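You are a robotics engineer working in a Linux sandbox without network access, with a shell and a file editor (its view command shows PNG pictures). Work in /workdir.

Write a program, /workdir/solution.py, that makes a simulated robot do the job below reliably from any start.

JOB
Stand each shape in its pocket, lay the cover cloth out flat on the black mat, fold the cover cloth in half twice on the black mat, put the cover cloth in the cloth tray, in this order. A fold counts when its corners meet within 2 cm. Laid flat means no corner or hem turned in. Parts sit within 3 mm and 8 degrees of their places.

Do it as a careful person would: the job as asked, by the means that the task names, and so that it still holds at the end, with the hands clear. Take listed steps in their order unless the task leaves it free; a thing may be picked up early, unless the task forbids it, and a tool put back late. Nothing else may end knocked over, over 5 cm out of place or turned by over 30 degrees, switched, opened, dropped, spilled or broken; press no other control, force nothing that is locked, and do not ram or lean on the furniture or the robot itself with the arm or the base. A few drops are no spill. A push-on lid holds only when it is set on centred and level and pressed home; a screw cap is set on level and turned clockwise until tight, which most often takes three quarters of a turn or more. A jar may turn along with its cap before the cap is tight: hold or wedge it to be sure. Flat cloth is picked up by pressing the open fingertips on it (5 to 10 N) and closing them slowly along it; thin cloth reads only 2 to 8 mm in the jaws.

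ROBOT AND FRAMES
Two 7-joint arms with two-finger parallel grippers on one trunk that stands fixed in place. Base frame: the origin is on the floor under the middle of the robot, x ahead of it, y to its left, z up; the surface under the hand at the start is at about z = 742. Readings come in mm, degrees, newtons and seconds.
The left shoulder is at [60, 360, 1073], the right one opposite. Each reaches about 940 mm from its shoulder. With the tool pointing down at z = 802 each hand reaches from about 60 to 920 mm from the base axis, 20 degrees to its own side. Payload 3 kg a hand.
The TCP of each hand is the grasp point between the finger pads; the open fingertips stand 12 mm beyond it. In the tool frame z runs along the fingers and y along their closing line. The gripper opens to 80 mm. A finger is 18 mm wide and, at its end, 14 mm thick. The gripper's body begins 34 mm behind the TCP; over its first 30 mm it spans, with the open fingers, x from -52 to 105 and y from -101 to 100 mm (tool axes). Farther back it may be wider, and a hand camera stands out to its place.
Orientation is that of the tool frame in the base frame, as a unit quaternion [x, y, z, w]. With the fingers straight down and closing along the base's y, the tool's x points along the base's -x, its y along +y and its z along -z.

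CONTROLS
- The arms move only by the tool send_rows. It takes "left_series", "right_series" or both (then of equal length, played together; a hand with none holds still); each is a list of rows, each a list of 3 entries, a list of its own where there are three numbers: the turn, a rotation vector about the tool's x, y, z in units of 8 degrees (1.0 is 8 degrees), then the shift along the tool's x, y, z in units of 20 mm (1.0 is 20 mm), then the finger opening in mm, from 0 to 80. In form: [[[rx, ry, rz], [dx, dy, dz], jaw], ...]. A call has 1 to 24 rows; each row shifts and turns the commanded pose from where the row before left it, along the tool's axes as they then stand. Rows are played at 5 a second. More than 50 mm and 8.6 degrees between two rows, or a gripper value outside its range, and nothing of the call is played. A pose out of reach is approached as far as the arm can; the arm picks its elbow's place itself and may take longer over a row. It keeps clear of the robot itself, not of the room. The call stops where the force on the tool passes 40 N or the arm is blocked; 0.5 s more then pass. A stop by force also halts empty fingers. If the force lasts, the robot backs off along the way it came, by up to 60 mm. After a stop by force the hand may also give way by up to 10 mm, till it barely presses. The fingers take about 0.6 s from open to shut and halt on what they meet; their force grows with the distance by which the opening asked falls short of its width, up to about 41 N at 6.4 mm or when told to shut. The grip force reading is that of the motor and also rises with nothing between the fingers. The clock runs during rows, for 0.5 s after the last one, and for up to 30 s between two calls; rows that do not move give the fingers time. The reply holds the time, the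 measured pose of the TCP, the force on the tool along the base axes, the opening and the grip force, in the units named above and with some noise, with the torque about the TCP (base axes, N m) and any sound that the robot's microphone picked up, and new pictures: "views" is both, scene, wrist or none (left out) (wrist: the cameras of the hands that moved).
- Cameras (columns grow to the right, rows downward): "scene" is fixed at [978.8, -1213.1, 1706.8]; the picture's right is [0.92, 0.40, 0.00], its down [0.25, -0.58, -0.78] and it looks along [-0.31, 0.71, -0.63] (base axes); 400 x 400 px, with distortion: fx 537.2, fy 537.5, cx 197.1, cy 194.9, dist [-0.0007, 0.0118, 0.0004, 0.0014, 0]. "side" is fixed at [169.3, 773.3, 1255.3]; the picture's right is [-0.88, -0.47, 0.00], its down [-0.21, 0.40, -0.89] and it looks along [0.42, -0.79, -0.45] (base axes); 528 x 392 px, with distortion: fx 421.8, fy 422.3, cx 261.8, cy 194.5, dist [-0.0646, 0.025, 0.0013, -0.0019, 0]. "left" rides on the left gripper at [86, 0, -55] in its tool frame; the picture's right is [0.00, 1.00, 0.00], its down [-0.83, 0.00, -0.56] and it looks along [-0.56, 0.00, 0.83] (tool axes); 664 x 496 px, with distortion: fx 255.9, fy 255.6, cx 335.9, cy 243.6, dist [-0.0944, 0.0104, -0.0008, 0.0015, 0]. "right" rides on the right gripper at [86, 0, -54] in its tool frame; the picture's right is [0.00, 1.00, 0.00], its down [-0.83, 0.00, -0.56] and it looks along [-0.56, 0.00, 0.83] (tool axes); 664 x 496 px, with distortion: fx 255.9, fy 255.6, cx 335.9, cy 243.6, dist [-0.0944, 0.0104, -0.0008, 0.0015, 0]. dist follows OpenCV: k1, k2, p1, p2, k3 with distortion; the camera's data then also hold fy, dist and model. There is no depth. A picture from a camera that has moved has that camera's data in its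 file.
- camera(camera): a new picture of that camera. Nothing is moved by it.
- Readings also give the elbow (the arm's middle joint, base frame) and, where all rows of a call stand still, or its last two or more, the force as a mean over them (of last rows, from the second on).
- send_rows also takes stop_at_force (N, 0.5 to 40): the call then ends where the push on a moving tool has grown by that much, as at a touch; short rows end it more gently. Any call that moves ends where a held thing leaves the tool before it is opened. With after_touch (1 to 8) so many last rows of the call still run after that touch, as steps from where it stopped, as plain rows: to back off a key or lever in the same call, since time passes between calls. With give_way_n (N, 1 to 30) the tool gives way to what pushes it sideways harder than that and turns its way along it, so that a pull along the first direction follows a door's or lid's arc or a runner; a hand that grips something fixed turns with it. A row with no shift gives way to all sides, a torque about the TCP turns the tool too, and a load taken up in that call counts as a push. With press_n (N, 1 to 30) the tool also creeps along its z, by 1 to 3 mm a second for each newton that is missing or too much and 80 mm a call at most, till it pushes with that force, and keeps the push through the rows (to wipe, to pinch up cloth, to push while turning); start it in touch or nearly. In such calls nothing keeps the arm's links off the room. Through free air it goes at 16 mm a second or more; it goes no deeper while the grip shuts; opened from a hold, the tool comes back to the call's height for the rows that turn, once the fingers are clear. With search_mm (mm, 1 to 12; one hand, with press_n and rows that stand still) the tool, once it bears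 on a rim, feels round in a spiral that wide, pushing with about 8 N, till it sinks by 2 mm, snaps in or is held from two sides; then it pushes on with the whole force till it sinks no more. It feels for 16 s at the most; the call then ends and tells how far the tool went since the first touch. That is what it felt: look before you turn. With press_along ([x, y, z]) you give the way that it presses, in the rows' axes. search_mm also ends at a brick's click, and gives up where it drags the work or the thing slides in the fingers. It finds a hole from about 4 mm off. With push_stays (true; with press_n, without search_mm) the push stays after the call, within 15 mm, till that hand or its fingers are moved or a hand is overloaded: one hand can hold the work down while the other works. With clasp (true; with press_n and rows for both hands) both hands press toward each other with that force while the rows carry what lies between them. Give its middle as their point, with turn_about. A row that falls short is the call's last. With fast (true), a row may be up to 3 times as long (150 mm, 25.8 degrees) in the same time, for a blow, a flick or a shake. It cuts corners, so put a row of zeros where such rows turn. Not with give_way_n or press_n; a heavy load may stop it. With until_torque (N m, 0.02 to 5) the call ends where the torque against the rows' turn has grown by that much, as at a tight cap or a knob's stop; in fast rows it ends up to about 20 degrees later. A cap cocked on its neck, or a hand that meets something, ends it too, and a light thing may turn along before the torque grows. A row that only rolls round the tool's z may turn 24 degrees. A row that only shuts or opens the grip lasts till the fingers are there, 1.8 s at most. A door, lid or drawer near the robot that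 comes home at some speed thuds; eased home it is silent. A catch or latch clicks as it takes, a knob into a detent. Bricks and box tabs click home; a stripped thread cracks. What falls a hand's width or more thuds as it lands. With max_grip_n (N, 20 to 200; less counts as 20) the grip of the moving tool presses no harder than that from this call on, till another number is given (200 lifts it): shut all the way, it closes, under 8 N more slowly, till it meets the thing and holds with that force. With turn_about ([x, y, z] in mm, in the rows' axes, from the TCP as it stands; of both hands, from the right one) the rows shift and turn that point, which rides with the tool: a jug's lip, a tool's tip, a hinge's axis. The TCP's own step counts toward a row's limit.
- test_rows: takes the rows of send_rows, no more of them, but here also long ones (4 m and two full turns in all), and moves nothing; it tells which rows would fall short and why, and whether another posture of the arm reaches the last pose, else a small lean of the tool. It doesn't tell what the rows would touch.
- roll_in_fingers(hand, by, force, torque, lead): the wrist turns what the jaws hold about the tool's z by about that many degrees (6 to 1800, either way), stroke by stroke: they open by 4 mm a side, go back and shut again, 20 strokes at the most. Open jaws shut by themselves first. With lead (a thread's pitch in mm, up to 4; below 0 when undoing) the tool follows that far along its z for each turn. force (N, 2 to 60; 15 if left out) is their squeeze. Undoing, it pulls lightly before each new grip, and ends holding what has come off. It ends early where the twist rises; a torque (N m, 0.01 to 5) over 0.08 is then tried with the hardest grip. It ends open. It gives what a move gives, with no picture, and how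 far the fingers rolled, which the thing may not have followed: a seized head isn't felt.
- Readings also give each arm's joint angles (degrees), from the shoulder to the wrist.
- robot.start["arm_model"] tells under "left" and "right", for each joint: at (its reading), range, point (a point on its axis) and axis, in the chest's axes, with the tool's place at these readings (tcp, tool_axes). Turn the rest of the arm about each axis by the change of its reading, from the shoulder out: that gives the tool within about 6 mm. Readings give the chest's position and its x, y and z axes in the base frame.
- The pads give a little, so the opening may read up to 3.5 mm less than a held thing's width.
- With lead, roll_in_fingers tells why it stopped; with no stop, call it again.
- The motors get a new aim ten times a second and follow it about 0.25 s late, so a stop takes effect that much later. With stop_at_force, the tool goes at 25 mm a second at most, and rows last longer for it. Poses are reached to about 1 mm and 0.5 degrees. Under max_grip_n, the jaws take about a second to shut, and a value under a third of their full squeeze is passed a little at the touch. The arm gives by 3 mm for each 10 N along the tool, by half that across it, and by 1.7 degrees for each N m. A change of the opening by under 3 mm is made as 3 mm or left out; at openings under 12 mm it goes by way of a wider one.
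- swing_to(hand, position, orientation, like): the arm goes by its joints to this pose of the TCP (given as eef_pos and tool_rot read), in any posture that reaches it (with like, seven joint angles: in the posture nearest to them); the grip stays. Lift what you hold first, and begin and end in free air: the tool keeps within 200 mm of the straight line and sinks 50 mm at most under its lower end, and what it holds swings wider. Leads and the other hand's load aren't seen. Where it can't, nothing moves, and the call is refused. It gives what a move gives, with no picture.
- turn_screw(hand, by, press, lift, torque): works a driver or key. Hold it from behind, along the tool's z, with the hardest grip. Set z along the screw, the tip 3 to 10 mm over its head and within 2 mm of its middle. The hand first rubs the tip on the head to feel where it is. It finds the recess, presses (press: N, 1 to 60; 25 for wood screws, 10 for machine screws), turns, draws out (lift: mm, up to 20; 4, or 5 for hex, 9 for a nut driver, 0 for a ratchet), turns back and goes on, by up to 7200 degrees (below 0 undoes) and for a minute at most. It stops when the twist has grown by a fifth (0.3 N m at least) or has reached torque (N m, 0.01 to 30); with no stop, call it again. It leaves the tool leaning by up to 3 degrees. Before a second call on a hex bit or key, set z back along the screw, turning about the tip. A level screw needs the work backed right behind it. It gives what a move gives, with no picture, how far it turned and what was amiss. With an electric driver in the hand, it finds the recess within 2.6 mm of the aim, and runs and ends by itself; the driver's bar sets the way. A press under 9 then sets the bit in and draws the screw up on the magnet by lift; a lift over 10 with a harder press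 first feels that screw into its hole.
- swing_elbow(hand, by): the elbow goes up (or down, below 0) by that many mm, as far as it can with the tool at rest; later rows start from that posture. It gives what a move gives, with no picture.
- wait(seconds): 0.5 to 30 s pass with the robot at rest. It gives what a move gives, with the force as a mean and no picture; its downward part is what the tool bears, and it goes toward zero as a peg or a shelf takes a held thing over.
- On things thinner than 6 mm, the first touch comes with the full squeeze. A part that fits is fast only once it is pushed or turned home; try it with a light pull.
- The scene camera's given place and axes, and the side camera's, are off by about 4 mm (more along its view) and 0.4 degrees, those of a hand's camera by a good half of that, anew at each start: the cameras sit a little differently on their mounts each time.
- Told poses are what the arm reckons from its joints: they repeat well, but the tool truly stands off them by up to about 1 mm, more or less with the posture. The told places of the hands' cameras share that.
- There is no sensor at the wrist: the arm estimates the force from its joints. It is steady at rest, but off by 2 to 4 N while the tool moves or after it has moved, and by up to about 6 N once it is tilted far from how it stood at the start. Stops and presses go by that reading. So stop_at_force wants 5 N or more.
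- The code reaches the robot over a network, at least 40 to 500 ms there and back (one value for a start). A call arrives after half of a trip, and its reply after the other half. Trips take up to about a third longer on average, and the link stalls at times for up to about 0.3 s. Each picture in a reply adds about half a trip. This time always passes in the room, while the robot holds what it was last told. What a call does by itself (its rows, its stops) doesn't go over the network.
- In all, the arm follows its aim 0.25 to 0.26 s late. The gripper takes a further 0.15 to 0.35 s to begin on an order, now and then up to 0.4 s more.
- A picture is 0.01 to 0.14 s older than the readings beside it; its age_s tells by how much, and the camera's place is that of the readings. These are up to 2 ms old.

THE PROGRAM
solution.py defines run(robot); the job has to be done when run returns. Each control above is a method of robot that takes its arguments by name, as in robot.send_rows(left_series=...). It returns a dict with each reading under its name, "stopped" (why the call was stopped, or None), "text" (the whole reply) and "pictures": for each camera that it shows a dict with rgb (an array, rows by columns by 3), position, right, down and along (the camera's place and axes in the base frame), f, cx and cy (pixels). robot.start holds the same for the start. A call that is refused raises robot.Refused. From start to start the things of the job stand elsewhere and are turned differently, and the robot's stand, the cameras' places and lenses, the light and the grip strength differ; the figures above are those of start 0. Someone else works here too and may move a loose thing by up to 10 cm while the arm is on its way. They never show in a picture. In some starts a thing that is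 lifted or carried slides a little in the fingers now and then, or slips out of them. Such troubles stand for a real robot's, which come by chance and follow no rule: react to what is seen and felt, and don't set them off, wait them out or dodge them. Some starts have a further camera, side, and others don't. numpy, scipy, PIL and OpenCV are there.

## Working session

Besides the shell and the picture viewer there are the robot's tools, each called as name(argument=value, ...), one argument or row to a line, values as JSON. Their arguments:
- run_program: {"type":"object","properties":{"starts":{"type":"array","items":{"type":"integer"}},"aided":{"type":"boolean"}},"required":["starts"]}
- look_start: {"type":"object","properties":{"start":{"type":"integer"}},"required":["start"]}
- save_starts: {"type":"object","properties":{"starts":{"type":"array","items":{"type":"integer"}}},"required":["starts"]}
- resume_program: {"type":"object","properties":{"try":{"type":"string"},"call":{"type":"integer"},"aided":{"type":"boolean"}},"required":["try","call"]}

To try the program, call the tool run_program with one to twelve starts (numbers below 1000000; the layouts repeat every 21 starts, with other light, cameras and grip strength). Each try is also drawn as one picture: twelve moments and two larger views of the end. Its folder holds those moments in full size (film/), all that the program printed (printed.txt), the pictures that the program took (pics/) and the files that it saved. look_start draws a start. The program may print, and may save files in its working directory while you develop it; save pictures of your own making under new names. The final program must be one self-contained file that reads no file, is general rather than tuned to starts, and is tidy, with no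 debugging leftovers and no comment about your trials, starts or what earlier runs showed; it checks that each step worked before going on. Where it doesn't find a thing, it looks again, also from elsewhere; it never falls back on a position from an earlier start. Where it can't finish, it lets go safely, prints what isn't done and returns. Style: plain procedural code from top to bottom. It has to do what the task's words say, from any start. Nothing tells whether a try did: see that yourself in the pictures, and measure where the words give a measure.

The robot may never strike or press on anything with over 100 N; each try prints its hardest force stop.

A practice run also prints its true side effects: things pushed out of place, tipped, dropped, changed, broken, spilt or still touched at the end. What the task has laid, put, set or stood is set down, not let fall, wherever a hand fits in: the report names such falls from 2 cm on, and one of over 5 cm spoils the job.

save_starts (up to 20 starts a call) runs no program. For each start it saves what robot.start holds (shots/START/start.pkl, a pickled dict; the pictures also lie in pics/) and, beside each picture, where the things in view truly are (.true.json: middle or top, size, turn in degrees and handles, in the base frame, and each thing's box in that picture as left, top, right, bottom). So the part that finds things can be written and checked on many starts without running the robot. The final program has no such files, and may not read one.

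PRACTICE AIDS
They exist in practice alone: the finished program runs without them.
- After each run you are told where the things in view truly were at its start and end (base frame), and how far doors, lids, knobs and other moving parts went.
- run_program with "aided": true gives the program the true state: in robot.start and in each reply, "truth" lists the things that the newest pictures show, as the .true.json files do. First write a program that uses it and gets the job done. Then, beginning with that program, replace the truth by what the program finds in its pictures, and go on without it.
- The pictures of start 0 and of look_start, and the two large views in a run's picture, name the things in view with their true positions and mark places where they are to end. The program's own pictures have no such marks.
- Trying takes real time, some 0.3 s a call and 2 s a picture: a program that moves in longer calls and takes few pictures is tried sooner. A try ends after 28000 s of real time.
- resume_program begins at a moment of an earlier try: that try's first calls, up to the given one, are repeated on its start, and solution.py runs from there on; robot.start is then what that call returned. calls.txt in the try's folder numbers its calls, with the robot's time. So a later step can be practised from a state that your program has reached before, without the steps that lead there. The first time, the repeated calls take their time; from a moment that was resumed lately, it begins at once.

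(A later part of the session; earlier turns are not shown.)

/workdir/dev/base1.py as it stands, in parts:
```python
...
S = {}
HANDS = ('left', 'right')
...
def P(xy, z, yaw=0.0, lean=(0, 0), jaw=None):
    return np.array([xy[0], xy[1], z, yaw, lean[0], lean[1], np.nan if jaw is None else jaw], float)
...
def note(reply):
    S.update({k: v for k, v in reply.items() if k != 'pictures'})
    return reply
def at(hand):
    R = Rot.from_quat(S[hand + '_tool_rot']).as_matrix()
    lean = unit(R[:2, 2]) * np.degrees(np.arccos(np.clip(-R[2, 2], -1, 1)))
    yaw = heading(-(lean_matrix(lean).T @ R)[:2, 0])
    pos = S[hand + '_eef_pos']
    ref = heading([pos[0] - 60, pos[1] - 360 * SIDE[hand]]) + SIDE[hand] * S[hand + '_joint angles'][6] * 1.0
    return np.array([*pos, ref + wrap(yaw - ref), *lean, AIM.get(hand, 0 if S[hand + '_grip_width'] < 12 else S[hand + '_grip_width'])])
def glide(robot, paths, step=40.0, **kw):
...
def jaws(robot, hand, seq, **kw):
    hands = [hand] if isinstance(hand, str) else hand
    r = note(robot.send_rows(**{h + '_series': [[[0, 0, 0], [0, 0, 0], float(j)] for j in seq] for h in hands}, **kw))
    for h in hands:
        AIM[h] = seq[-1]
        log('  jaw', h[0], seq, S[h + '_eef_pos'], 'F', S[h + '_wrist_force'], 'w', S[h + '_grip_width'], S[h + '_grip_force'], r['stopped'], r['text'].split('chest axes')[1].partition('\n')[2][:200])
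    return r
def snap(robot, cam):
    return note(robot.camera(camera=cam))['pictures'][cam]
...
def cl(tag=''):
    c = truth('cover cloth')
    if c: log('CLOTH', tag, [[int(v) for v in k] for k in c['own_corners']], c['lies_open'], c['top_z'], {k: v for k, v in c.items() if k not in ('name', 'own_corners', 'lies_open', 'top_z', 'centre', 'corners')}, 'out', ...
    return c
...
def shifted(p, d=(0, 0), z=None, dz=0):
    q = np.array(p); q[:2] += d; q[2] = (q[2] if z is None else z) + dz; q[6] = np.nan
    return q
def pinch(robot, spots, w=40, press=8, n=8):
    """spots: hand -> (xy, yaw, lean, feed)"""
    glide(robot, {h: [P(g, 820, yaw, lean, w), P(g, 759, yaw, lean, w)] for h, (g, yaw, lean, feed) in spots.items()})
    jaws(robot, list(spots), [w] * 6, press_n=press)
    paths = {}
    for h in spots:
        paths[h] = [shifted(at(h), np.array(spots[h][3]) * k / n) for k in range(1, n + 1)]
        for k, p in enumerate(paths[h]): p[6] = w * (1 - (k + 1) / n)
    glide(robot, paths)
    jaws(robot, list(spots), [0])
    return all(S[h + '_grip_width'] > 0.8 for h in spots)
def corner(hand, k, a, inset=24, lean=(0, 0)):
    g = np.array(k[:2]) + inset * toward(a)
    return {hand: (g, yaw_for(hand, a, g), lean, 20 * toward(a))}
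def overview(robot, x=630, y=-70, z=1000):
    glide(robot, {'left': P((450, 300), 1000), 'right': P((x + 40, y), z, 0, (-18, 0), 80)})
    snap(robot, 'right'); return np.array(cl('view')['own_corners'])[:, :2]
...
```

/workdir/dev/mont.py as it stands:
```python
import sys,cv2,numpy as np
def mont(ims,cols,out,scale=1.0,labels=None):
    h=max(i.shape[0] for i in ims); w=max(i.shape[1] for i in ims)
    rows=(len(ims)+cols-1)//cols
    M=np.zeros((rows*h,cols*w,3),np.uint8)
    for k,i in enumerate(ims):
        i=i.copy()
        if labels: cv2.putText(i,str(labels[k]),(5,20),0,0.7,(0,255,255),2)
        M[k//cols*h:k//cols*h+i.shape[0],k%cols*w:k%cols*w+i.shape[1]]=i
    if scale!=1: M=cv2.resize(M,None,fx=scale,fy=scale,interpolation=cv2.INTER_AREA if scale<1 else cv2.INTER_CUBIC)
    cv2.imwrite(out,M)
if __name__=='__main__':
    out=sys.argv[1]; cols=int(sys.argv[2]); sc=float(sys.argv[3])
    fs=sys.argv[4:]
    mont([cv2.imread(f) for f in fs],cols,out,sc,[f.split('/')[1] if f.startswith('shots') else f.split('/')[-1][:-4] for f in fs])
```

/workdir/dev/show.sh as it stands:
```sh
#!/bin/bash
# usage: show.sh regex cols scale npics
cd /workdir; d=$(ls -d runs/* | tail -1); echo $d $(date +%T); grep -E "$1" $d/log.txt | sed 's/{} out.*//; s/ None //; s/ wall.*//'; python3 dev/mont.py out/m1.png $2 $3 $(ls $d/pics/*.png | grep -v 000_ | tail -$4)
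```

```bash
cd /workdir && dev/show.sh "CLOTH|jaw|stopp" 4 0.6 10
```

```text
runs/016_start5 10:04:45
 155.3 CLOTH start [[425, 93, 743], [450, -268, 765], [817, -259, 743], [798, 116, 743]] 0.99 765.0 
 162.2   jaw l [40, 40, 40, 40, 40, 40] [612.6, 94.0, 754.9] F [0.1, 1.1, 7.2] w 40.0 0.3
 162.2   jaw r [40, 40, 40, 40, 40, 40] [629.1, -260.1, 756.0] F [-1.2, -0.4, 9.6] w 40.0 0.1
 172.4   jaw l [0] [613.0, 93.3, 754.9] F [-0.6, 0.3, 7.0] w 2.0 40.8
 172.4   jaw r [0] [630.0, -260.4, 756.1] F [1.2, 0.4, 8.4] w 2.0 41.8
 176.8 CLOTH hang [[693, 121, 766], [668, -239, 769], [680, -251, 768], [705, 116, 768]] 0.08 953.0 
 180.6 CLOTH mid [[671, 119, 745], [632, -219, 743], [683, -254, 743], [679, 116, 744]] 0.28 888.0 
 183.2 CLOTH down [[617, 121, 744], [584, -223, 743], [618, -256, 743], [623, 118, 745]] 0.48 767.0 
 184.6   jaw l [40] [450.7, 107.6, 763.4] F [1.1, -1.3, -0.4] w 40.0 0.1
 184.6   jaw r [40] [450.0, -245.7, 764.7] F [0.0, 0.1, 1.9] w 40.0 0.1
 190.7 CLOTH view [[617, 121, 744], [584, -223, 743], [618, -256, 743], [623, 118, 745]] 0.5 757.0 
```

View /workdir/out/m1.png

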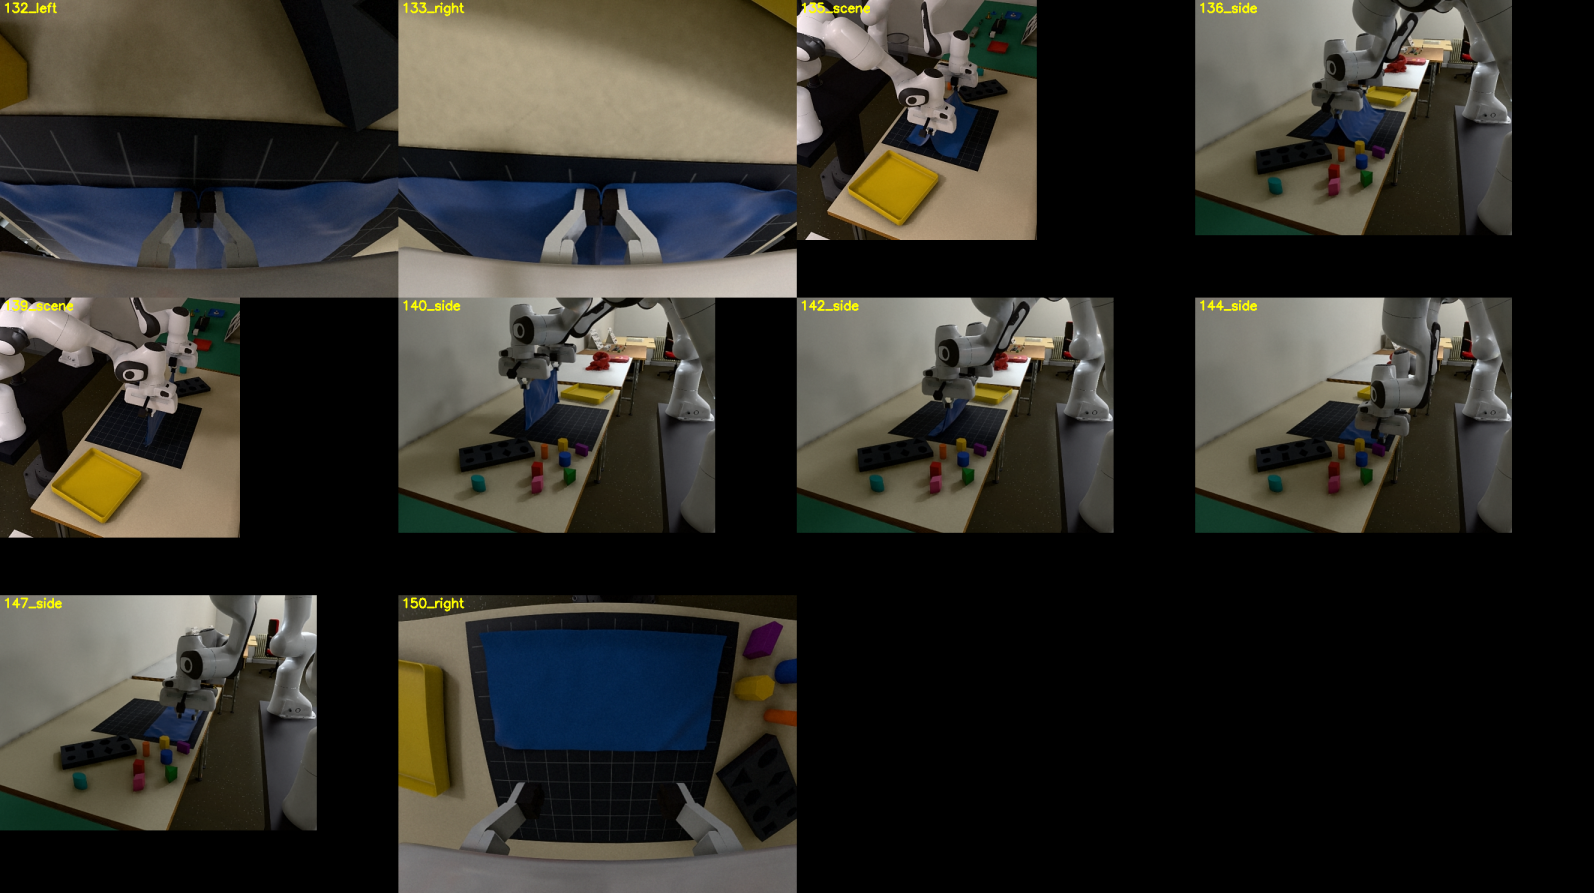

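```bash
cd /workdir && tail -3 runs/016_start5/calls.txt | cut -c1-100; cat > dev/e12.py <<'E'
def run(robot):
    note(robot.start)
    cl('start')
    y = -69
    LL, LR = (20, 0), (-10, 0)
    glide(robot, {'right': P((640, y), 900, 180, LR)})
    glide(robot, {'left': P((440, y), 900, 0, LL)})
    snap(robot, 'scene')
    pinch(robot, {'left': ((450, y), 0, LL, (0, 0)), 'right': ((608, y), 180, LR, (0, 0))})
    for k in HANDS: snap(robot, k)
    def both(y, z): return {'left': P((500, y), z, 0, LL), 'right': P((658, y), z, 180, LR)}
    def go(ws, **kw): glide(robot, {k: [both(*w)[k] for w in ws] for k in HANDS}, **kw)
    go([(y, 850)], step=20)
    snap(robot, 'side')
    go([(60, 950)], step=20)
    robot.wait(seconds=1)
    snap(robot, 'scene'); snap(robot, 'side'); snap(robot, 'right'); cl('hang')
    go([(40, 925), (-40, 885)], step=25)
    snap(robot, 'side'); cl('mid')
    go([(-180, 765)], step=25)
    snap(robot, 'side'); cl('down')
    jaws(robot, HANDS, [40])
    glide(robot, {k: shifted(at(k), z=850) for k in HANDS})
    snap(robot, 'side')
    overview(robot, 560, -70, 900)
E
cat dev/base1.py dev/e12.py > solution.py
```

```text
115 186.6 s camera
116 190.7 s send_rows
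117 190.8 s camera
```

resume_program(
  try="016_start5",
  call=117,
  aided=true,
)

```text
start 5: the program ran to its end; ended at 238 s after 27 calls; force stops 0; side effects: none; picture: runs/017_start5/film.png
truly, at the start (base frame, mm): shape board middle [726.0, 286.0, 750.0], turned -138.0 degrees; square prism middle [538.0, 350.0, 762.0], turned 6.0 degrees; thick cylinder middle [480.0, 256.0, 758.0], turned -84.0 degrees; hexagonal prism middle [514.0, 175.0, 761.0], turned 121.0 degrees; triangular prism middle [444.0, 339.0, 760.0], turned -114.0 degrees; thin cylinder middle [558.0, 244.0, 765.0], turned 81.0 degrees; flat slab middle [442.0, 179.0, 758.0], turned -108.0 degrees; diamond prism middle [512.0, 408.0, 760.0], turned -23.0 degrees; oval prism middle [674.0, 461.0, 759.0], turned -97.0 degrees; cover cloth middle [652.0, -38.0, 763.0], its own corners [[544.0, 43.0, 750.0], [596.0, -104.0, 743.0], [652.0, -55.0, 793.0], [719.0, 68.0, 743.0]], 28% lying open; black mat top [630.0, -70.0, 742.0], turned -90.0 degrees; cloth tray top [572.0, -492.0, 744.0], turned -102.0 degrees; cloth tray middle [572.0, -492.0, 757.0], turned -102.0 degrees
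truly, at the end (base frame, mm): shape board middle [726.0, 286.0, 750.0], turned -138.0 degrees; square prism middle [538.0, 350.0, 762.0], turned 6.0 degrees; thick cylinder middle [480.0, 256.0, 758.0], turned -84.0 degrees; hexagonal prism middle [514.0, 175.0, 761.0], turned 121.0 degrees; triangular prism middle [444.0, 339.0, 760.0], turned -114.0 degrees; thin cylinder middle [558.0, 244.0, 765.0], turned 81.0 degrees; flat slab middle [442.0, 179.0, 758.0], turned -108.0 degrees; diamond prism middle [512.0, 408.0, 760.0], turned -23.0 degrees; oval prism middle [674.0, 461.0, 759.0], turned -97.0 degrees; cover cloth middle [568.0, -92.0, 747.0], its own corners [[609.0, 32.0, 748.0], [593.0, 27.0, 748.0], [670.0, -18.0, 745.0], [667.0, -8.0, 745.0]], 28% lying open; black mat top [630.0, -70.0, 742.0], turned -90.0 degrees; cloth tray top [572.0, -492.0, 744.0], turned -102.0 degrees; cloth tray middle [572.0, -492.0, 757.0], turned -102.0 degrees
```

```bash
cd /workdir && dev/show.sh "CLOTH|jaw|stopp|mv" 4 0.6 12
```

```text
runs/017_start5 10:08:52
 190.8 CLOTH start [[617, 121, 744], [584, -223, 743], [618, -256, 743], [623, 118, 745]] 0.5 757.0 
 197.1   mv r [640, -69, 900, 180, -10, 0, 80] err [1.0, 0.5, 0.8, -0.1] F [-2.1, 0.3, 3.0] w 79.9 0.1
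 199.8   mv l [440, -69, 900, 0, 20, 0, 40] err [2.2, 0.2, -1.4, 0.3] F [0.1, -0.2, -0.5] w 40.0 0.1
 201.6   mv l [450, -69, 759, 0, 20, 0, 40] err [-1.3, -1.2, -0.1, -0.1] F [0.1, -0.2, 0.5] w 40.0 0.0
 201.6   mv r [608, -69, 759, 180, -10, 0, 40] err [0.6, -0.7, 0.4, -0.3] F [-0.2, -2.4, 2.9] w 40.0 0.0
 203.4   jaw l [40, 40, 40, 40, 40, 40] [450.7, -69.9, 758.6] F [-1.4, 0.4, 7.1] w 40.0 0.3
 203.4   jaw r [40, 40, 40, 40, 40, 40] [608.7, -69.6, 758.1] F [0.0, -3.7, 9.7] w 40.0 0.1
 214.1   mv l [451, -70, 759, 0, 20, 0, 0] err [0.1, 0.1, 0.0, 0.1] F [-0.7, -0.5, 5.7] w 2.5 41.0
 214.1   mv r [609, -70, 758, 180, -10, 0, 0] err [-0.5, 0.3, 0.0, 0.6] F [0.2, -1.1, 6.5] w 2.0 40.9
 214.9   jaw l [0] [450.8, -69.8, 758.6] F [-0.8, -0.6, 5.8] w 2.5 41.7
 214.9   jaw r [0] [608.2, -69.3, 758.1] F [0.2, -1.1, 6.5] w 2.0 40.9
 217.1   mv l [500, -69, 850, 0, 20, 0, 0] err [-0.1, 0.1, -4.0, -0.1] F [-0.8, -0.2, -0.8] w 2.5 41.4
 217.1   mv r [658, -69, 850, 180, -10, 0, 0] err [-0.5, -0.8, -3.3, -0.2] F [0.4, -0.4, 2.2] w 2.0 40.6
 219.8   mv l [500, 60, 950, 0, 20, 0, 0] err [1.3, 0.4, 0.2, -0.2] F [-0.3, -0.8, -0.8] w 2.5 41.4
 219.8   mv r [658, 60, 950, 180, -10, 0, 0] err [0.2, 0.0, 1.4, -0.1] F [0.5, 1.0, 0.5] w 2.0 41.2
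 219.8 CLOTH hang [[625, 89, 743], [597, 78, 752], [663, 63, 768], [670, 81, 769]] 0.07 953.0 
 224.5   mv l [500, -40, 885, 0, 20, 0, 0] err [0.9, 0.4, 1.7, -0.0] F [0.6, 0.4, -0.3] w 2.5 41.1
 224.5   mv r [658, -40, 885, 180, -10, 0, 0] err [1.0, 0.3, -0.2, -0.1] F [-0.2, -0.9, 1.7] w 2.0 41.1
 224.5 CLOTH mid [[620, 91, 745], [600, 68, 742], [670, 16, 748], [662, 49, 743]] 0.17 887.0 
 227.0   mv l [500, -180, 765, 0, 20, 0, 0] err [-0.1, -0.9, -0.2, 0.2] F [-0.1, 0.0, 2.0] w 2.7 41.4
 227.0   mv r [658, -180, 765, 180, -10, 0, 0] err [-0.2, -0.7, 1.0, -0.1] F [1.0, 0.9, 2.8] w 2.0 40.5
 227.0 CLOTH down [[609, 32, 748], [593, 27, 748], [670, -18, 745], [667, -8, 745]] 0.27 770.0 
 229.2   jaw l [40] [499.7, -180.5, 764.3] F [0.2, -0.4, 0.2] w 39.8 0.0
 229.2   jaw r [40] [657.8, -180.5, 766.0] F [1.3, 1.0, 2.4] w 40.0 0.0
 230.4   mv l [500, -180, 850, 0, 20, 0, 40] err [-0.7, -0.3, 0.5, -0.0] F [1.5, -0.9, -0.5] w 39.8 0.1
 230.4   mv r [658, -180, 850, 180, -10, 0, 40] err [0.5, 0.2, -0.8, 0.0] F [0.8, 0.3, 1.4] w 40.0 0.0
 237.5   mv l [450, 300, 1000, 0, 0, 0, 40] err [1.5, -1.4, -1.3, -0.1] F [0.3, -0.8, -0.6] w 39.8 0.0
 237.5   mv r [600, -70, 900, 0, -18, 0, 80] err [0.1, -2.0, 0.7, 0.6] F [0.8, -0.1, 2.8] w 79.9 0.0
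 237.5 CLOTH view [[609, 32, 748], [593, 27, 748], [670, -18, 745], [667, -8, 745]] 0.28 770.0 
```

View /workdir/out/m1.png

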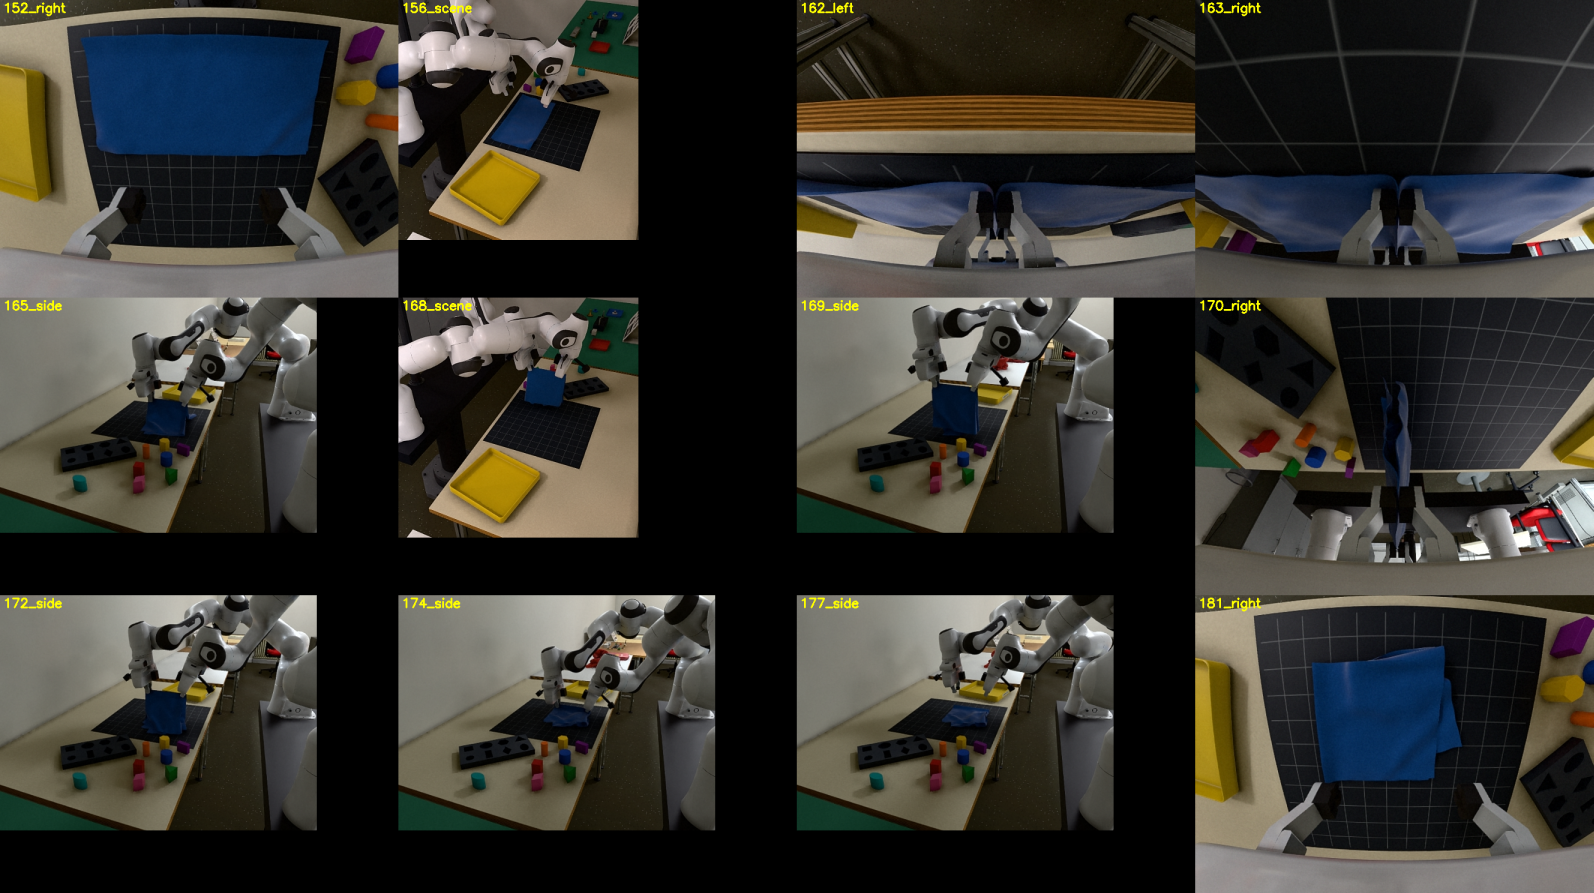

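```bash
cd /workdir && cat > dev/e13.py <<'E'
def test(robot, g, yaw, lean, feed, w, press, n=8):
    pinch(robot, {'right': (g, yaw, lean, feed)}, w=w, press=press, n=n)
    snap(robot, 'right'); cl('pinched')
    glide(robot, {'right': shifted(at('right'), z=790)}, step=15)
    snap(robot, 'right'); snap(robot, 'left'); cl('lifted')
def run(robot):
    note(robot.start)
    cl('start')
    glide(robot, {'right': P((640, -69), 900, 180), 'left': P((640, 130), 800, -90, (0, -20), 80)})
    VARIANT
E
cat dev/base1.py dev/e13.py | sed 's/VARIANT/test(robot, (606, -69), 180, (0, 0), (0, 0), 80, 10, 16)/' > solution.py
```

```text
(no output)
```

resume_program(
  try="016_start5",
  call=117,
  aided=true,
)

```text
start 5: the program ran to its end; ended at 213 s after 10 calls; force stops 0; side effects: cover cloth is still touched; picture: runs/018_start5/film.png
truly, at the start (base frame, mm): shape board middle [726.0, 286.0, 750.0], turned -138.0 degrees; square prism middle [538.0, 350.0, 762.0], turned 6.0 degrees; thick cylinder middle [480.0, 256.0, 758.0], turned -84.0 degrees; hexagonal prism middle [514.0, 175.0, 761.0], turned 121.0 degrees; triangular prism middle [444.0, 339.0, 760.0], turned -114.0 degrees; thin cylinder middle [558.0, 244.0, 765.0], turned 81.0 degrees; flat slab middle [442.0, 179.0, 758.0], turned -108.0 degrees; diamond prism middle [512.0, 408.0, 760.0], turned -23.0 degrees; oval prism middle [674.0, 461.0, 759.0], turned -97.0 degrees; cover cloth middle [652.0, -38.0, 763.0], its own corners [[544.0, 43.0, 750.0], [596.0, -104.0, 743.0], [652.0, -55.0, 793.0], [719.0, 68.0, 743.0]], 28% lying open; black mat top [630.0, -70.0, 742.0], turned -90.0 degrees; cloth tray top [572.0, -492.0, 744.0], turned -102.0 degrees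; cloth tray middle [572.0, -492.0, 757.0], turned -102.0 degrees
truly, at the end (base frame, mm): shape board middle [726.0, 286.0, 750.0], turned -138.0 degrees; square prism middle [538.0, 350.0, 762.0], turned 6.0 degrees; thick cylinder middle [480.0, 256.0, 758.0], turned -84.0 degrees; hexagonal prism middle [514.0, 175.0, 761.0], turned 121.0 degrees; triangular prism middle [444.0, 339.0, 760.0], turned -114.0 degrees; thin cylinder middle [558.0, 244.0, 765.0], turned 81.0 degrees; flat slab middle [442.0, 179.0, 758.0], turned -108.0 degrees; diamond prism middle [512.0, 408.0, 760.0], turned -23.0 degrees; oval prism middle [674.0, 461.0, 759.0], turned -97.0 degrees; cover cloth middle [546.0, -68.0, 751.0], its own corners [[639.0, 92.0, 745.0], [608.0, -187.0, 743.0], [650.0, -209.0, 743.0], [649.0, 76.0, 744.0]], 44% lying open; black mat top [630.0, -70.0, 742.0], turned -90.0 degrees; cloth tray top [572.0, -492.0, 744.0], turned -102.0 degrees; cloth tray middle [572.0, -492.0, 757.0], turned -102.0 degrees
```

```bash
cd /workdir && dev/show.sh "CLOTH|jaw|stopp" 3 0.6 3; cat dev/base1.py dev/e13.py | sed 's/VARIANT/test(robot, (606, -69), 90, (-2.5, 0), (-25, 0), 50, 8, 10)/' > solution.py
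```

```text
runs/018_start5 10:11:47
 190.8 CLOTH start [[617, 121, 744], [584, -223, 743], [618, -256, 743], [623, 118, 745]] 0.5 757.0 
 200.7   jaw r [80, 80, 80, 80, 80, 80] [606.3, -68.3, 756.7] F [-1.2, -3.2, 11.8] w 79.9 0.1
 211.5   jaw r [0] [607.3, -68.1, 756.6] F [0.7, -0.4, 9.8] w 2.9 40.9
 211.5 CLOTH pinched [[638, 93, 745], [606, -191, 743], [648, -212, 743], [646, 78, 745]] 0.45 773.0 
 212.9 CLOTH lifted [[639, 92, 745], [608, -187, 743], [650, -209, 743], [649, 76, 744]] 0.44 802.0 
```

resume_program(
  try="016_start5",
  call=117,
  aided=true,
)

```text
start 5: the program ran to its end; ended at 208 s after 10 calls; force stops 0; side effects: cover cloth is still touched; picture: runs/019_start5/film.png
truly, at the start (base frame, mm): shape board middle [726.0, 286.0, 750.0], turned -138.0 degrees; square prism middle [538.0, 350.0, 762.0], turned 6.0 degrees; thick cylinder middle [480.0, 256.0, 758.0], turned -84.0 degrees; hexagonal prism middle [514.0, 175.0, 761.0], turned 121.0 degrees; triangular prism middle [444.0, 339.0, 760.0], turned -114.0 degrees; thin cylinder middle [558.0, 244.0, 765.0], turned 81.0 degrees; flat slab middle [442.0, 179.0, 758.0], turned -108.0 degrees; diamond prism middle [512.0, 408.0, 760.0], turned -23.0 degrees; oval prism middle [674.0, 461.0, 759.0], turned -97.0 degrees; cover cloth middle [652.0, -38.0, 763.0], its own corners [[544.0, 43.0, 750.0], [596.0, -104.0, 743.0], [652.0, -55.0, 793.0], [719.0, 68.0, 743.0]], 28% lying open; black mat top [630.0, -70.0, 742.0], turned -90.0 degrees; cloth tray top [572.0, -492.0, 744.0], turned -102.0 degrees; cloth tray middle [572.0, -492.0, 757.0], turned -102.0 degrees
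truly, at the end (base frame, mm): shape board middle [726.0, 286.0, 750.0], turned -138.0 degrees; square prism middle [538.0, 350.0, 762.0], turned 6.0 degrees; thick cylinder middle [480.0, 256.0, 758.0], turned -84.0 degrees; hexagonal prism middle [514.0, 175.0, 761.0], turned 121.0 degrees; triangular prism middle [444.0, 339.0, 760.0], turned -114.0 degrees; thin cylinder middle [558.0, 244.0, 765.0], turned 81.0 degrees; flat slab middle [442.0, 179.0, 758.0], turned -108.0 degrees; diamond prism middle [512.0, 408.0, 760.0], turned -23.0 degrees; oval prism middle [674.0, 461.0, 759.0], turned -97.0 degrees; cover cloth middle [526.0, -70.0, 749.0], its own corners [[626.0, 95.0, 744.0], [582.0, -210.0, 743.0], [622.0, -239.0, 743.0], [628.0, 96.0, 745.0]], 46% lying open; black mat top [630.0, -70.0, 742.0], turned -90.0 degrees; cloth tray top [572.0, -492.0, 744.0], turned -102.0 degrees; cloth tray middle [572.0, -492.0, 757.0], turned -102.0 degrees
```

```bash
cd /workdir && dev/show.sh "CLOTH|jaw|stopp" 3 0.6 3; python3 dev/mont.py out/m1.png 3 0.75 $(ls runs/018*/pics/*.png | tail -3) $(ls runs/019*/pics/*.png | tail -3)
```

```text
runs/019_start5 10:13:21
 190.8 CLOTH start [[617, 121, 744], [584, -223, 743], [618, -256, 743], [623, 118, 745]] 0.5 757.0 
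 202.4   jaw r [50, 50, 50, 50, 50, 50] [606.1, -68.2, 756.3] F [-2.7, -2.2, 8.0] w 49.7 0.0
 205.8   jaw r [0] [582.1, -67.6, 756.1] F [3.2, -1.9, 8.9] w 3.8 6.0
 205.8 CLOTH pinched [[626, 100, 743], [586, -211, 743], [624, -241, 743], [630, 99, 744]] 0.47 763.0 
 207.2 CLOTH lifted [[626, 95, 744], [582, -210, 743], [622, -239, 743], [627, 96, 745]] 0.46 789.0 
```

View /workdir/out/m1.png

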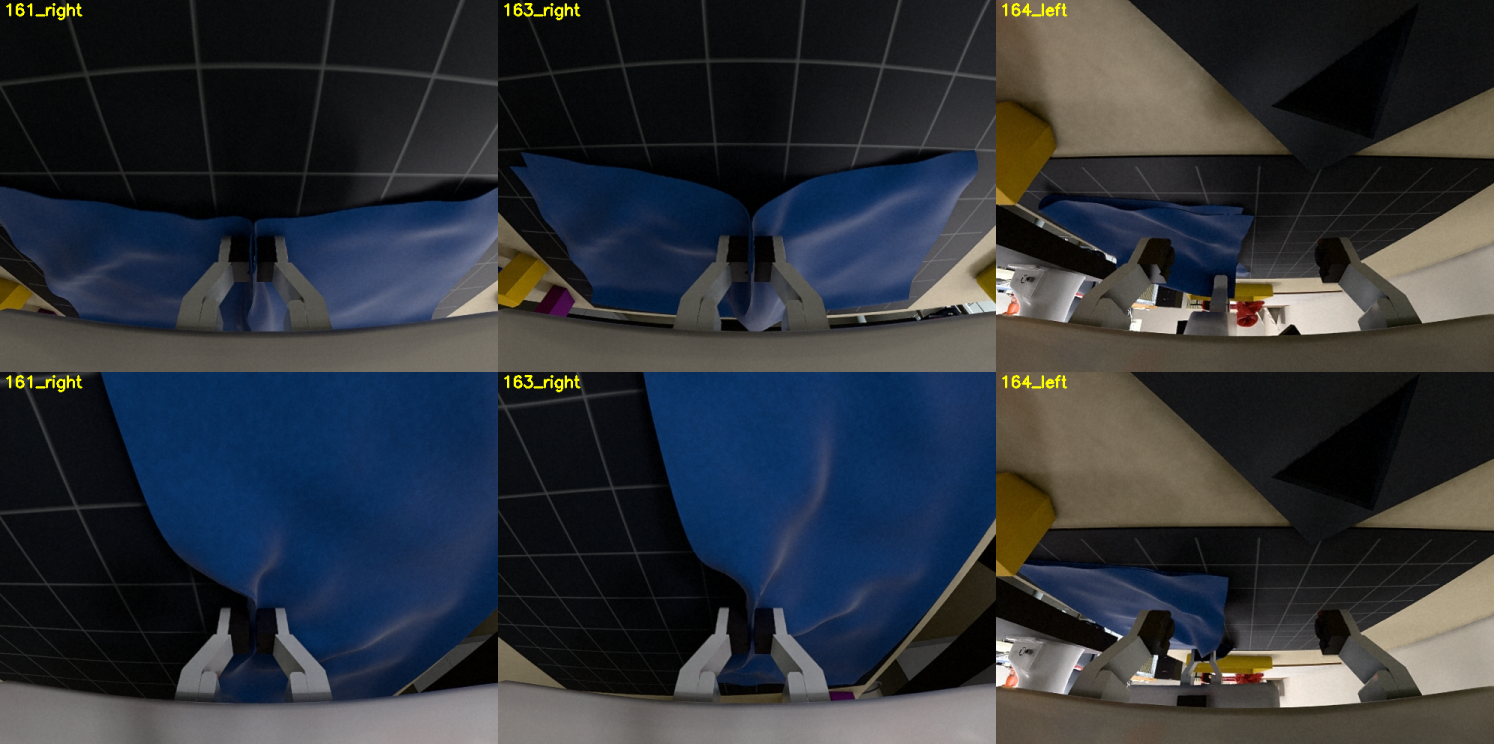

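```bash
cd /workdir && cat > dev/e14.py <<'E'
def run(robot):
    note(robot.start)
    cl('start')
    g = (606, -69)
    glide(robot, {'right': [P(g, 900, 180, (0, 0), 44), P(g, 760, 180, (0, 0), 44)]})
    for press, seq in ((3, [36, 28, 20, 13]), (20, [36, 28, 20, 13]), (8, [13]), (8, [40, 36, 32, 28, 24, 20, 16, 13])):
        jaws(robot, 'right', [44] * 6, press_n=press)
        snap(robot, 'right'); cl('pressed %d' % press)
        jaws(robot, 'right', seq)
        snap(robot, 'right'); cl('closed')
        if len(seq) < 8: jaws(robot, 'right', seq[::-1] + [44])
    jaws(robot, 'right', [0])
    glide(robot, {'right': shifted(at('right'), z=790)}, step=15)
    snap(robot, 'right'); cl('lifted')
E
cat dev/base1.py dev/e14.py > solution.py
```

```text
(no output)
```

resume_program(
  try="016_start5",
  call=117,
  aided=true,
)

```text
start 5: the program ran to its end; ended at 229 s after 24 calls; force stops 0; side effects: cover cloth is still touched; picture: runs/020_start5/film.png
truly, at the start (base frame, mm): shape board middle [726.0, 286.0, 750.0], turned -138.0 degrees; square prism middle [538.0, 350.0, 762.0], turned 6.0 degrees; thick cylinder middle [480.0, 256.0, 758.0], turned -84.0 degrees; hexagonal prism middle [514.0, 175.0, 761.0], turned 121.0 degrees; triangular prism middle [444.0, 339.0, 760.0], turned -114.0 degrees; thin cylinder middle [558.0, 244.0, 765.0], turned 81.0 degrees; flat slab middle [442.0, 179.0, 758.0], turned -108.0 degrees; diamond prism middle [512.0, 408.0, 760.0], turned -23.0 degrees; oval prism middle [674.0, 461.0, 759.0], turned -97.0 degrees; cover cloth middle [652.0, -38.0, 763.0], its own corners [[544.0, 43.0, 750.0], [596.0, -104.0, 743.0], [652.0, -55.0, 793.0], [719.0, 68.0, 743.0]], 28%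 lying open; black mat top [630.0, -70.0, 742.0], turned -90.0 degrees; cloth tray top [572.0, -492.0, 744.0], turned -102.0 degrees; cloth tray middle [572.0, -492.0, 757.0], turned -102.0 degrees
truly, at the end (base frame, mm): shape board middle [726.0, 286.0, 750.0], turned -138.0 degrees; square prism middle [538.0, 350.0, 762.0], turned 6.0 degrees; thick cylinder middle [480.0, 256.0, 758.0], turned -84.0 degrees; hexagonal prism middle [514.0, 175.0, 761.0], turned 121.0 degrees; triangular prism middle [444.0, 339.0, 760.0], turned -114.0 degrees; thin cylinder middle [558.0, 244.0, 765.0], turned 81.0 degrees; flat slab middle [442.0, 179.0, 758.0], turned -108.0 degrees; diamond prism middle [512.0, 408.0, 760.0], turned -23.0 degrees; oval prism middle [674.0, 461.0, 759.0], turned -97.0 degrees; cover cloth middle [539.0, -68.0, 747.0], its own corners [[624.0, 113.0, 745.0], [590.0, -215.0, 743.0], [638.0, -230.0, 743.0], [639.0, 95.0, 743.0]], 49% lying open; black mat top [630.0, -70.0, 742.0], turned -90.0 degrees; cloth tray top [572.0, -492.0, 744.0], turned -102.0 degrees; cloth tray middle [572.0, -492.0, 757.0], turned -102.0 degrees
```

```bash
cd /workdir && dev/show.sh "CLOTH|jaw|stopp" 3 0.6 9
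```

```text
runs/020_start5 10:17:08
 190.8 CLOTH start [[617, 121, 744], [584, -223, 743], [618, -256, 743], [623, 118, 745]] 0.5 757.0 
 199.7   jaw r [44, 44, 44, 44, 44, 44] [606.1, -68.4, 758.9] F [0.2, -1.4, 1.3] w 43.9 0.0
 199.7 CLOTH pressed 3 [[617, 121, 744], [584, -223, 743], [618, -256, 743], [623, 118, 745]] 0.5 757.0 
 201.5   jaw r [36, 28, 20, 13] [606.1, -68.4, 758.8] F [0.2, -1.5, 1.4] w 13.0 0.1
 201.5 CLOTH closed [[617, 121, 744], [584, -223, 743], [618, -256, 743], [623, 118, 745]] 0.5 757.0 
 203.8   jaw r [13, 20, 28, 36, 44] [606.1, -68.4, 758.8] F [0.2, -1.5, 1.4] w 43.9 0.0
 205.6   jaw r [44, 44, 44, 44, 44, 44] [607.2, -67.6, 756.6] F [-1.5, -3.4, 18.1] w 43.9 0.1
 205.6 CLOTH pressed 20 [[617, 121, 744], [584, -223, 743], [619, -255, 743], [623, 118, 745]] 0.5 757.0 
 209.1   jaw r [36, 28, 20, 13] [608.3, -66.9, 756.6] F [1.1, -1.4, 17.7] w 12.4 0.1
 209.1 CLOTH closed [[625, 111, 745], [591, -213, 743], [633, -236, 743], [635, 100, 744]] 0.48 759.0 
 211.3   jaw r [13, 20, 28, 36, 44] [607.9, -66.3, 756.5] F [0.7, -0.7, 17.3] w 43.6 0.0
 213.1   jaw r [44, 44, 44, 44, 44, 44] [606.9, -67.5, 756.7] F [1.9, 0.5, 7.0] w 44.1 0.1
 213.1 CLOTH pressed 8 [[621, 119, 745], [588, -217, 743], [631, -242, 743], [631, 108, 744]] 0.49 758.0 
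 218.9   jaw r [13] [606.8, -67.4, 756.7] F [1.0, -0.8, 7.4] w 13.3 1.2
 218.9 CLOTH closed [[624, 113, 745], [589, -217, 743], [632, -238, 743], [635, 102, 744]] 0.49 759.0 
 220.5   jaw r [13, 44] [607.1, -67.9, 756.7] F [0.9, -0.5, 7.4] w 43.9 0.1
 222.3   jaw r [44, 44, 44, 44, 44, 44] [607.1, -67.7, 756.7] F [1.0, -1.1, 7.7] w 44.1 0.1
 222.3 CLOTH pressed 8 [[621, 117, 745], [587, -219, 743], [631, -240, 743], [632, 106, 744]] 0.49 758.0 
 226.5   jaw r [40, 36, 32, 28, 24, 20, 16, 13] [607.1, -67.4, 756.6] F [0.0, -1.5, 9.4] w 11.9 2.0
 226.5 CLOTH closed [[623, 114, 746], [589, -217, 743], [633, -238, 743], [636, 101, 743]] 0.49 759.0 
 227.9   jaw r [0] [607.2, -67.4, 756.6] F [-0.1, -2.0, 9.5] w 2.0 40.6
 229.1 CLOTH lifted [[624, 113, 745], [590, -215, 743], [638, -230, 743], [639, 95, 743]] 0.49 788.0 
```

View /workdir/out/m1.png

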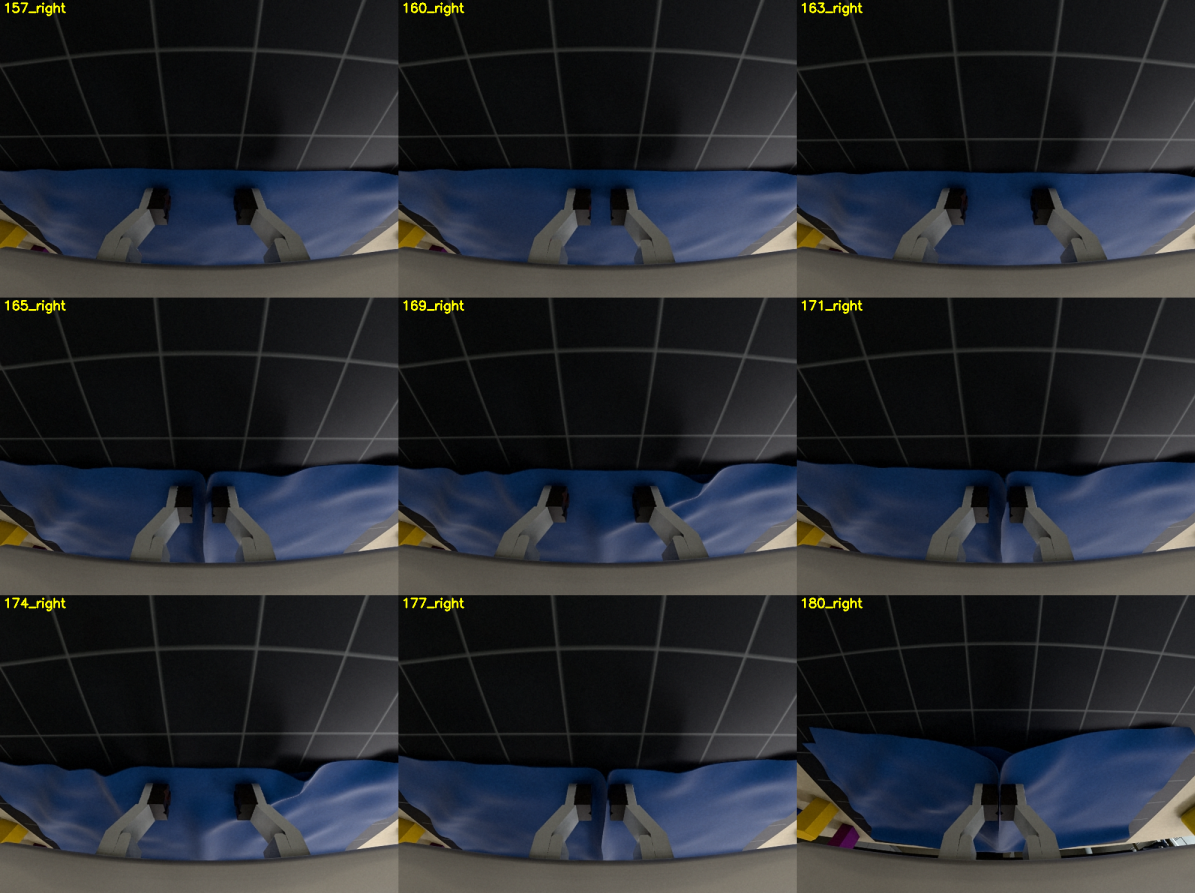

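```bash
cd /workdir && python3 - <<'E'
s=open('dev/base1.py').read()
a=s.index("def pinch(");b=s.index("def corner(")
s=s[:a]+'''def pinch(robot, spots, w=40, press=8, n=4):
    """spots: hand -> (xy, yaw, lean, feed)"""
    glide(robot, {h: [P(g, 820, yaw, lean, w), P(g, 759, yaw, lean, w)] for h, (g, yaw, lean, feed) in spots.items()})
    jaws(robot, list(spots), [w] * 6, press_n=press)
    paths = {}
    for h in spots:
        paths[h] = []
        for j in list(np.linspace(w, 13, n + 1)[1:]) + [0]:
            p = shifted(at(h), np.array(spots[h][3]) * (1 - j / w)); p[6] = j
            paths[h].append(p)
    glide(robot, paths)
    jaws(robot, list(spots), [0])
    return all(S[h + '_grip_width'] > 0.8 for h in spots)
'''+s[b:]
open('dev/base1.py','w').write(s)
E
cat > dev/e12.py <<'E'
def run(robot):
    note(robot.start)
    cl('start')
    y = -69
    LL, LR = (20, 0), (-2.5, 0)
    glide(robot, {'right': P((640, y), 900, 90, LR)})
    glide(robot, {'left': P((440, y), 900, 0, LL)})
    pinch(robot, {'left': ((456, y), 0, LL, (0, 0)), 'right': ((607, y), 90, LR, (-20, 0))})
    for k in HANDS: snap(robot, k)
    snap(robot, 'side'); cl('pinched')
    glide(robot, {k: shifted(at(k), z=790) for k in HANDS}, step=20)
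    glide(robot, {'right': shifted(at('right'), (30, 0))}, step=2, stop_at_force=5)
    gap = at('right')[0] - at('left')[0] - 5
    def both(y, z): return {'left': P((500, y), z, 0, LL), 'right': P((500 + gap, y), z, 90, LR)}
    def go(ws, **kw): glide(robot, {k: [both(*w)[k] for w in ws] for k in HANDS}, **kw)
    go([(y, 850)], step=20)
    snap(robot, 'side')
    go([(60, 950)], step=20)
    robot.wait(seconds=1)
    snap(robot, 'scene'); snap(robot, 'side'); snap(robot, 'left'); cl('hang')
    go([(40, 925), (-40, 885)], step=25)
    snap(robot, 'side'); cl('mid')
    go([(-180, 765)], step=25)
    snap(robot, 'right'); cl('down')
    jaws(robot, HANDS, [40])
    glide(robot, {k: shifted(at(k), z=850) for k in HANDS})
    snap(robot, 'side')
    overview(robot, 560, -70, 880)
E
cat dev/base1.py dev/e12.py > solution.py
```

```text
(no output)
```

resume_program(
  try="016_start5",
  call=117,
  aided=true,
)

```text
start 5: the program ran to its end; ended at 222 s after 27 calls; force stops 0; side effects: none; picture: runs/021_start5/film.png
truly, at the start (base frame, mm): shape board middle [726.0, 286.0, 750.0], turned -138.0 degrees; square prism middle [538.0, 350.0, 762.0], turned 6.0 degrees; thick cylinder middle [480.0, 256.0, 758.0], turned -84.0 degrees; hexagonal prism middle [514.0, 175.0, 761.0], turned 121.0 degrees; triangular prism middle [444.0, 339.0, 760.0], turned -114.0 degrees; thin cylinder middle [558.0, 244.0, 765.0], turned 81.0 degrees; flat slab middle [442.0, 179.0, 758.0], turned -108.0 degrees; diamond prism middle [512.0, 408.0, 760.0], turned -23.0 degrees; oval prism middle [674.0, 461.0, 759.0], turned -97.0 degrees; cover cloth middle [652.0, -38.0, 763.0], its own corners [[544.0, 43.0, 750.0], [596.0, -104.0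, 743.0], [652.0, -55.0, 793.0], [719.0, 68.0, 743.0]], 28% lying open; black mat top [630.0, -70.0, 742.0], turned -90.0 degrees; cloth tray top [572.0, -492.0, 744.0], turned -102.0 degrees; cloth tray middle [572.0, -492.0, 757.0], turned -102.0 degrees
truly, at the end (base frame, mm): shape board middle [726.0, 286.0, 750.0], turned -138.0 degrees; square prism middle [538.0, 350.0, 762.0], turned 6.0 degrees; thick cylinder middle [480.0, 256.0, 758.0], turned -84.0 degrees; hexagonal prism middle [514.0, 175.0, 761.0], turned 121.0 degrees; triangular prism middle [444.0, 339.0, 760.0], turned -114.0 degrees; thin cylinder middle [558.0, 244.0, 765.0], turned 81.0 degrees; flat slab middle [442.0, 179.0, 758.0], turned -108.0 degrees; diamond prism middle [512.0, 408.0, 760.0], turned -23.0 degrees; oval prism middle [674.0, 461.0, 759.0], turned -97.0 degrees; cover cloth middle [564.0, -30.0, 757.0], its own corners [[661.0, 59.0, 744.0], [598.0, 10.0, 743.0], [667.0, -28.0, 748.0], [659.0, 60.0, 744.0]], 24% lying open; black mat top [630.0, -70.0, 742.0], turned -90.0 degrees; cloth tray top [572.0, -492.0, 744.0], turned -102.0 degrees; cloth tray middle [572.0, -492.0, 757.0], turned -102.0 degrees
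```

```bash
cd /workdir && dev/show.sh "CLOTH|jaw|stopp|mv r" 4 0.6 11
```

```text
runs/021_start5 10:19:45
 190.8 CLOTH start [[617, 121, 744], [584, -223, 743], [618, -256, 743], [623, 118, 745]] 0.5 757.0 
 194.1   mv r [640, -69, 900, 90, -2, 0, 80] err [-0.2, 0.2, 0.1, -0.2] F [0.5, -0.2, 2.2] w 79.9 0.1
 199.8   mv r [607, -69, 759, 90, -2, 0, 40] err [-0.2, -0.1, -0.2, 0.2] F [0.2, -1.7, 1.7] w 40.0 0.0
 201.6   jaw l [40, 40, 40, 40, 40, 40] [456.5, -70.7, 758.7] F [-1.4, 1.5, 10.1] w 40.0 0.0
 201.6   jaw r [40, 40, 40, 40, 40, 40] [606.7, -69.2, 756.3] F [-2.7, -3.7, 7.8] w 39.6 0.0
 203.3   mv r [587, -69, 756, 90, -2, 0, 0] err [1.5, 0.8, -0.2, 0.2] F [5.4, 0.1, 7.1] w 2.5 11.5
 204.1   jaw l [0] [456.0, -70.9, 758.8] F [-1.5, -0.5, 9.4] w 1.8 40.9
 204.1   jaw r [0] [588.0, -68.5, 756.1] F [5.3, 0.2, 6.3] w 2.5 10.8
 204.1 CLOTH pinched [[606, 109, 744], [575, -217, 743], [606, -250, 743], [608, 106, 744]] 0.45 760.0 
 205.7   mv r [588, -68, 790, 90, -2, 0, 0] err [-1.5, -1.2, -3.3, -0.2] F [5.7, 1.6, -0.5] w 2.3 9.8
 206.5    stopped: stopped in row 1 (right hand): the force on the tool changed by as much as was asked (hand on the other arm); 
 206.5   mv r [616, -70, 787, 90, -3, 0, 0] err [-29.9, 0.2, 0.4, -0.1] F [2.4, 1.4, 1.1] w 2.3 9.8
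 207.5   mv r [626, -69, 850, 90, -2, 0, 0] err [-20.3, 0.0, -30.9, 0.1] F [-0.1, -1.8, -0.6] w 2.3 9.6
 209.9   mv r [626, 60, 950, 90, -2, 0, 0] err [-3.1, -26.6, -26.1, 0.2] F [3.5, -1.4, 0.1] w 2.3 9.3
 209.9 CLOTH hang [[656, 105, 777], [601, 10, 743], [656, 17, 771], [654, 112, 781]] 0.15 926.0 
 213.0   mv r [626, -40, 885, 90, -2, 0, 0] err [-0.7, 80.5, 40.0, -0.2] F [-0.3, 0.3, 2.4] w 2.3 9.2
 213.0 CLOTH mid [[656, 111, 777], [602, 10, 743], [649, 32, 772], [654, 118, 782]] 0.16 927.0 
 215.5   mv r [626, -180, 765, 90, -2, 0, 0] err [0.7, 139.4, 102.4, -0.3] F [2.8, 0.1, 2.3] w 2.3 9.8
 215.5 CLOTH down [[662, 58, 743], [598, 10, 743], [669, -25, 750], [659, 60, 743]] 0.2 870.0 
 217.1   jaw l [40] [494.9, -37.5, 867.0] F [-1.3, -0.4, 0.3] w 39.8 0.1
 217.1   jaw r [40] [626.5, -39.7, 867.3] F [0.8, -0.5, 2.6] w 40.3 0.0
 217.9   mv r [626, -40, 850, 90, -3, 0, 40] err [0.2, 0.3, 0.1, -0.0] F [1.5, 0.4, 3.1] w 40.3 0.1
 221.3   mv r [600, -70, 880, 0, -18, 0, 80] err [0.5, -0.7, -0.5, -0.0] F [1.4, -1.2, 1.9] w 79.9 0.0
 221.3 CLOTH view [[661, 59, 744], [598, 10, 743], [667, -28, 748], [659, 60, 744]] 0.24 805.0 
```

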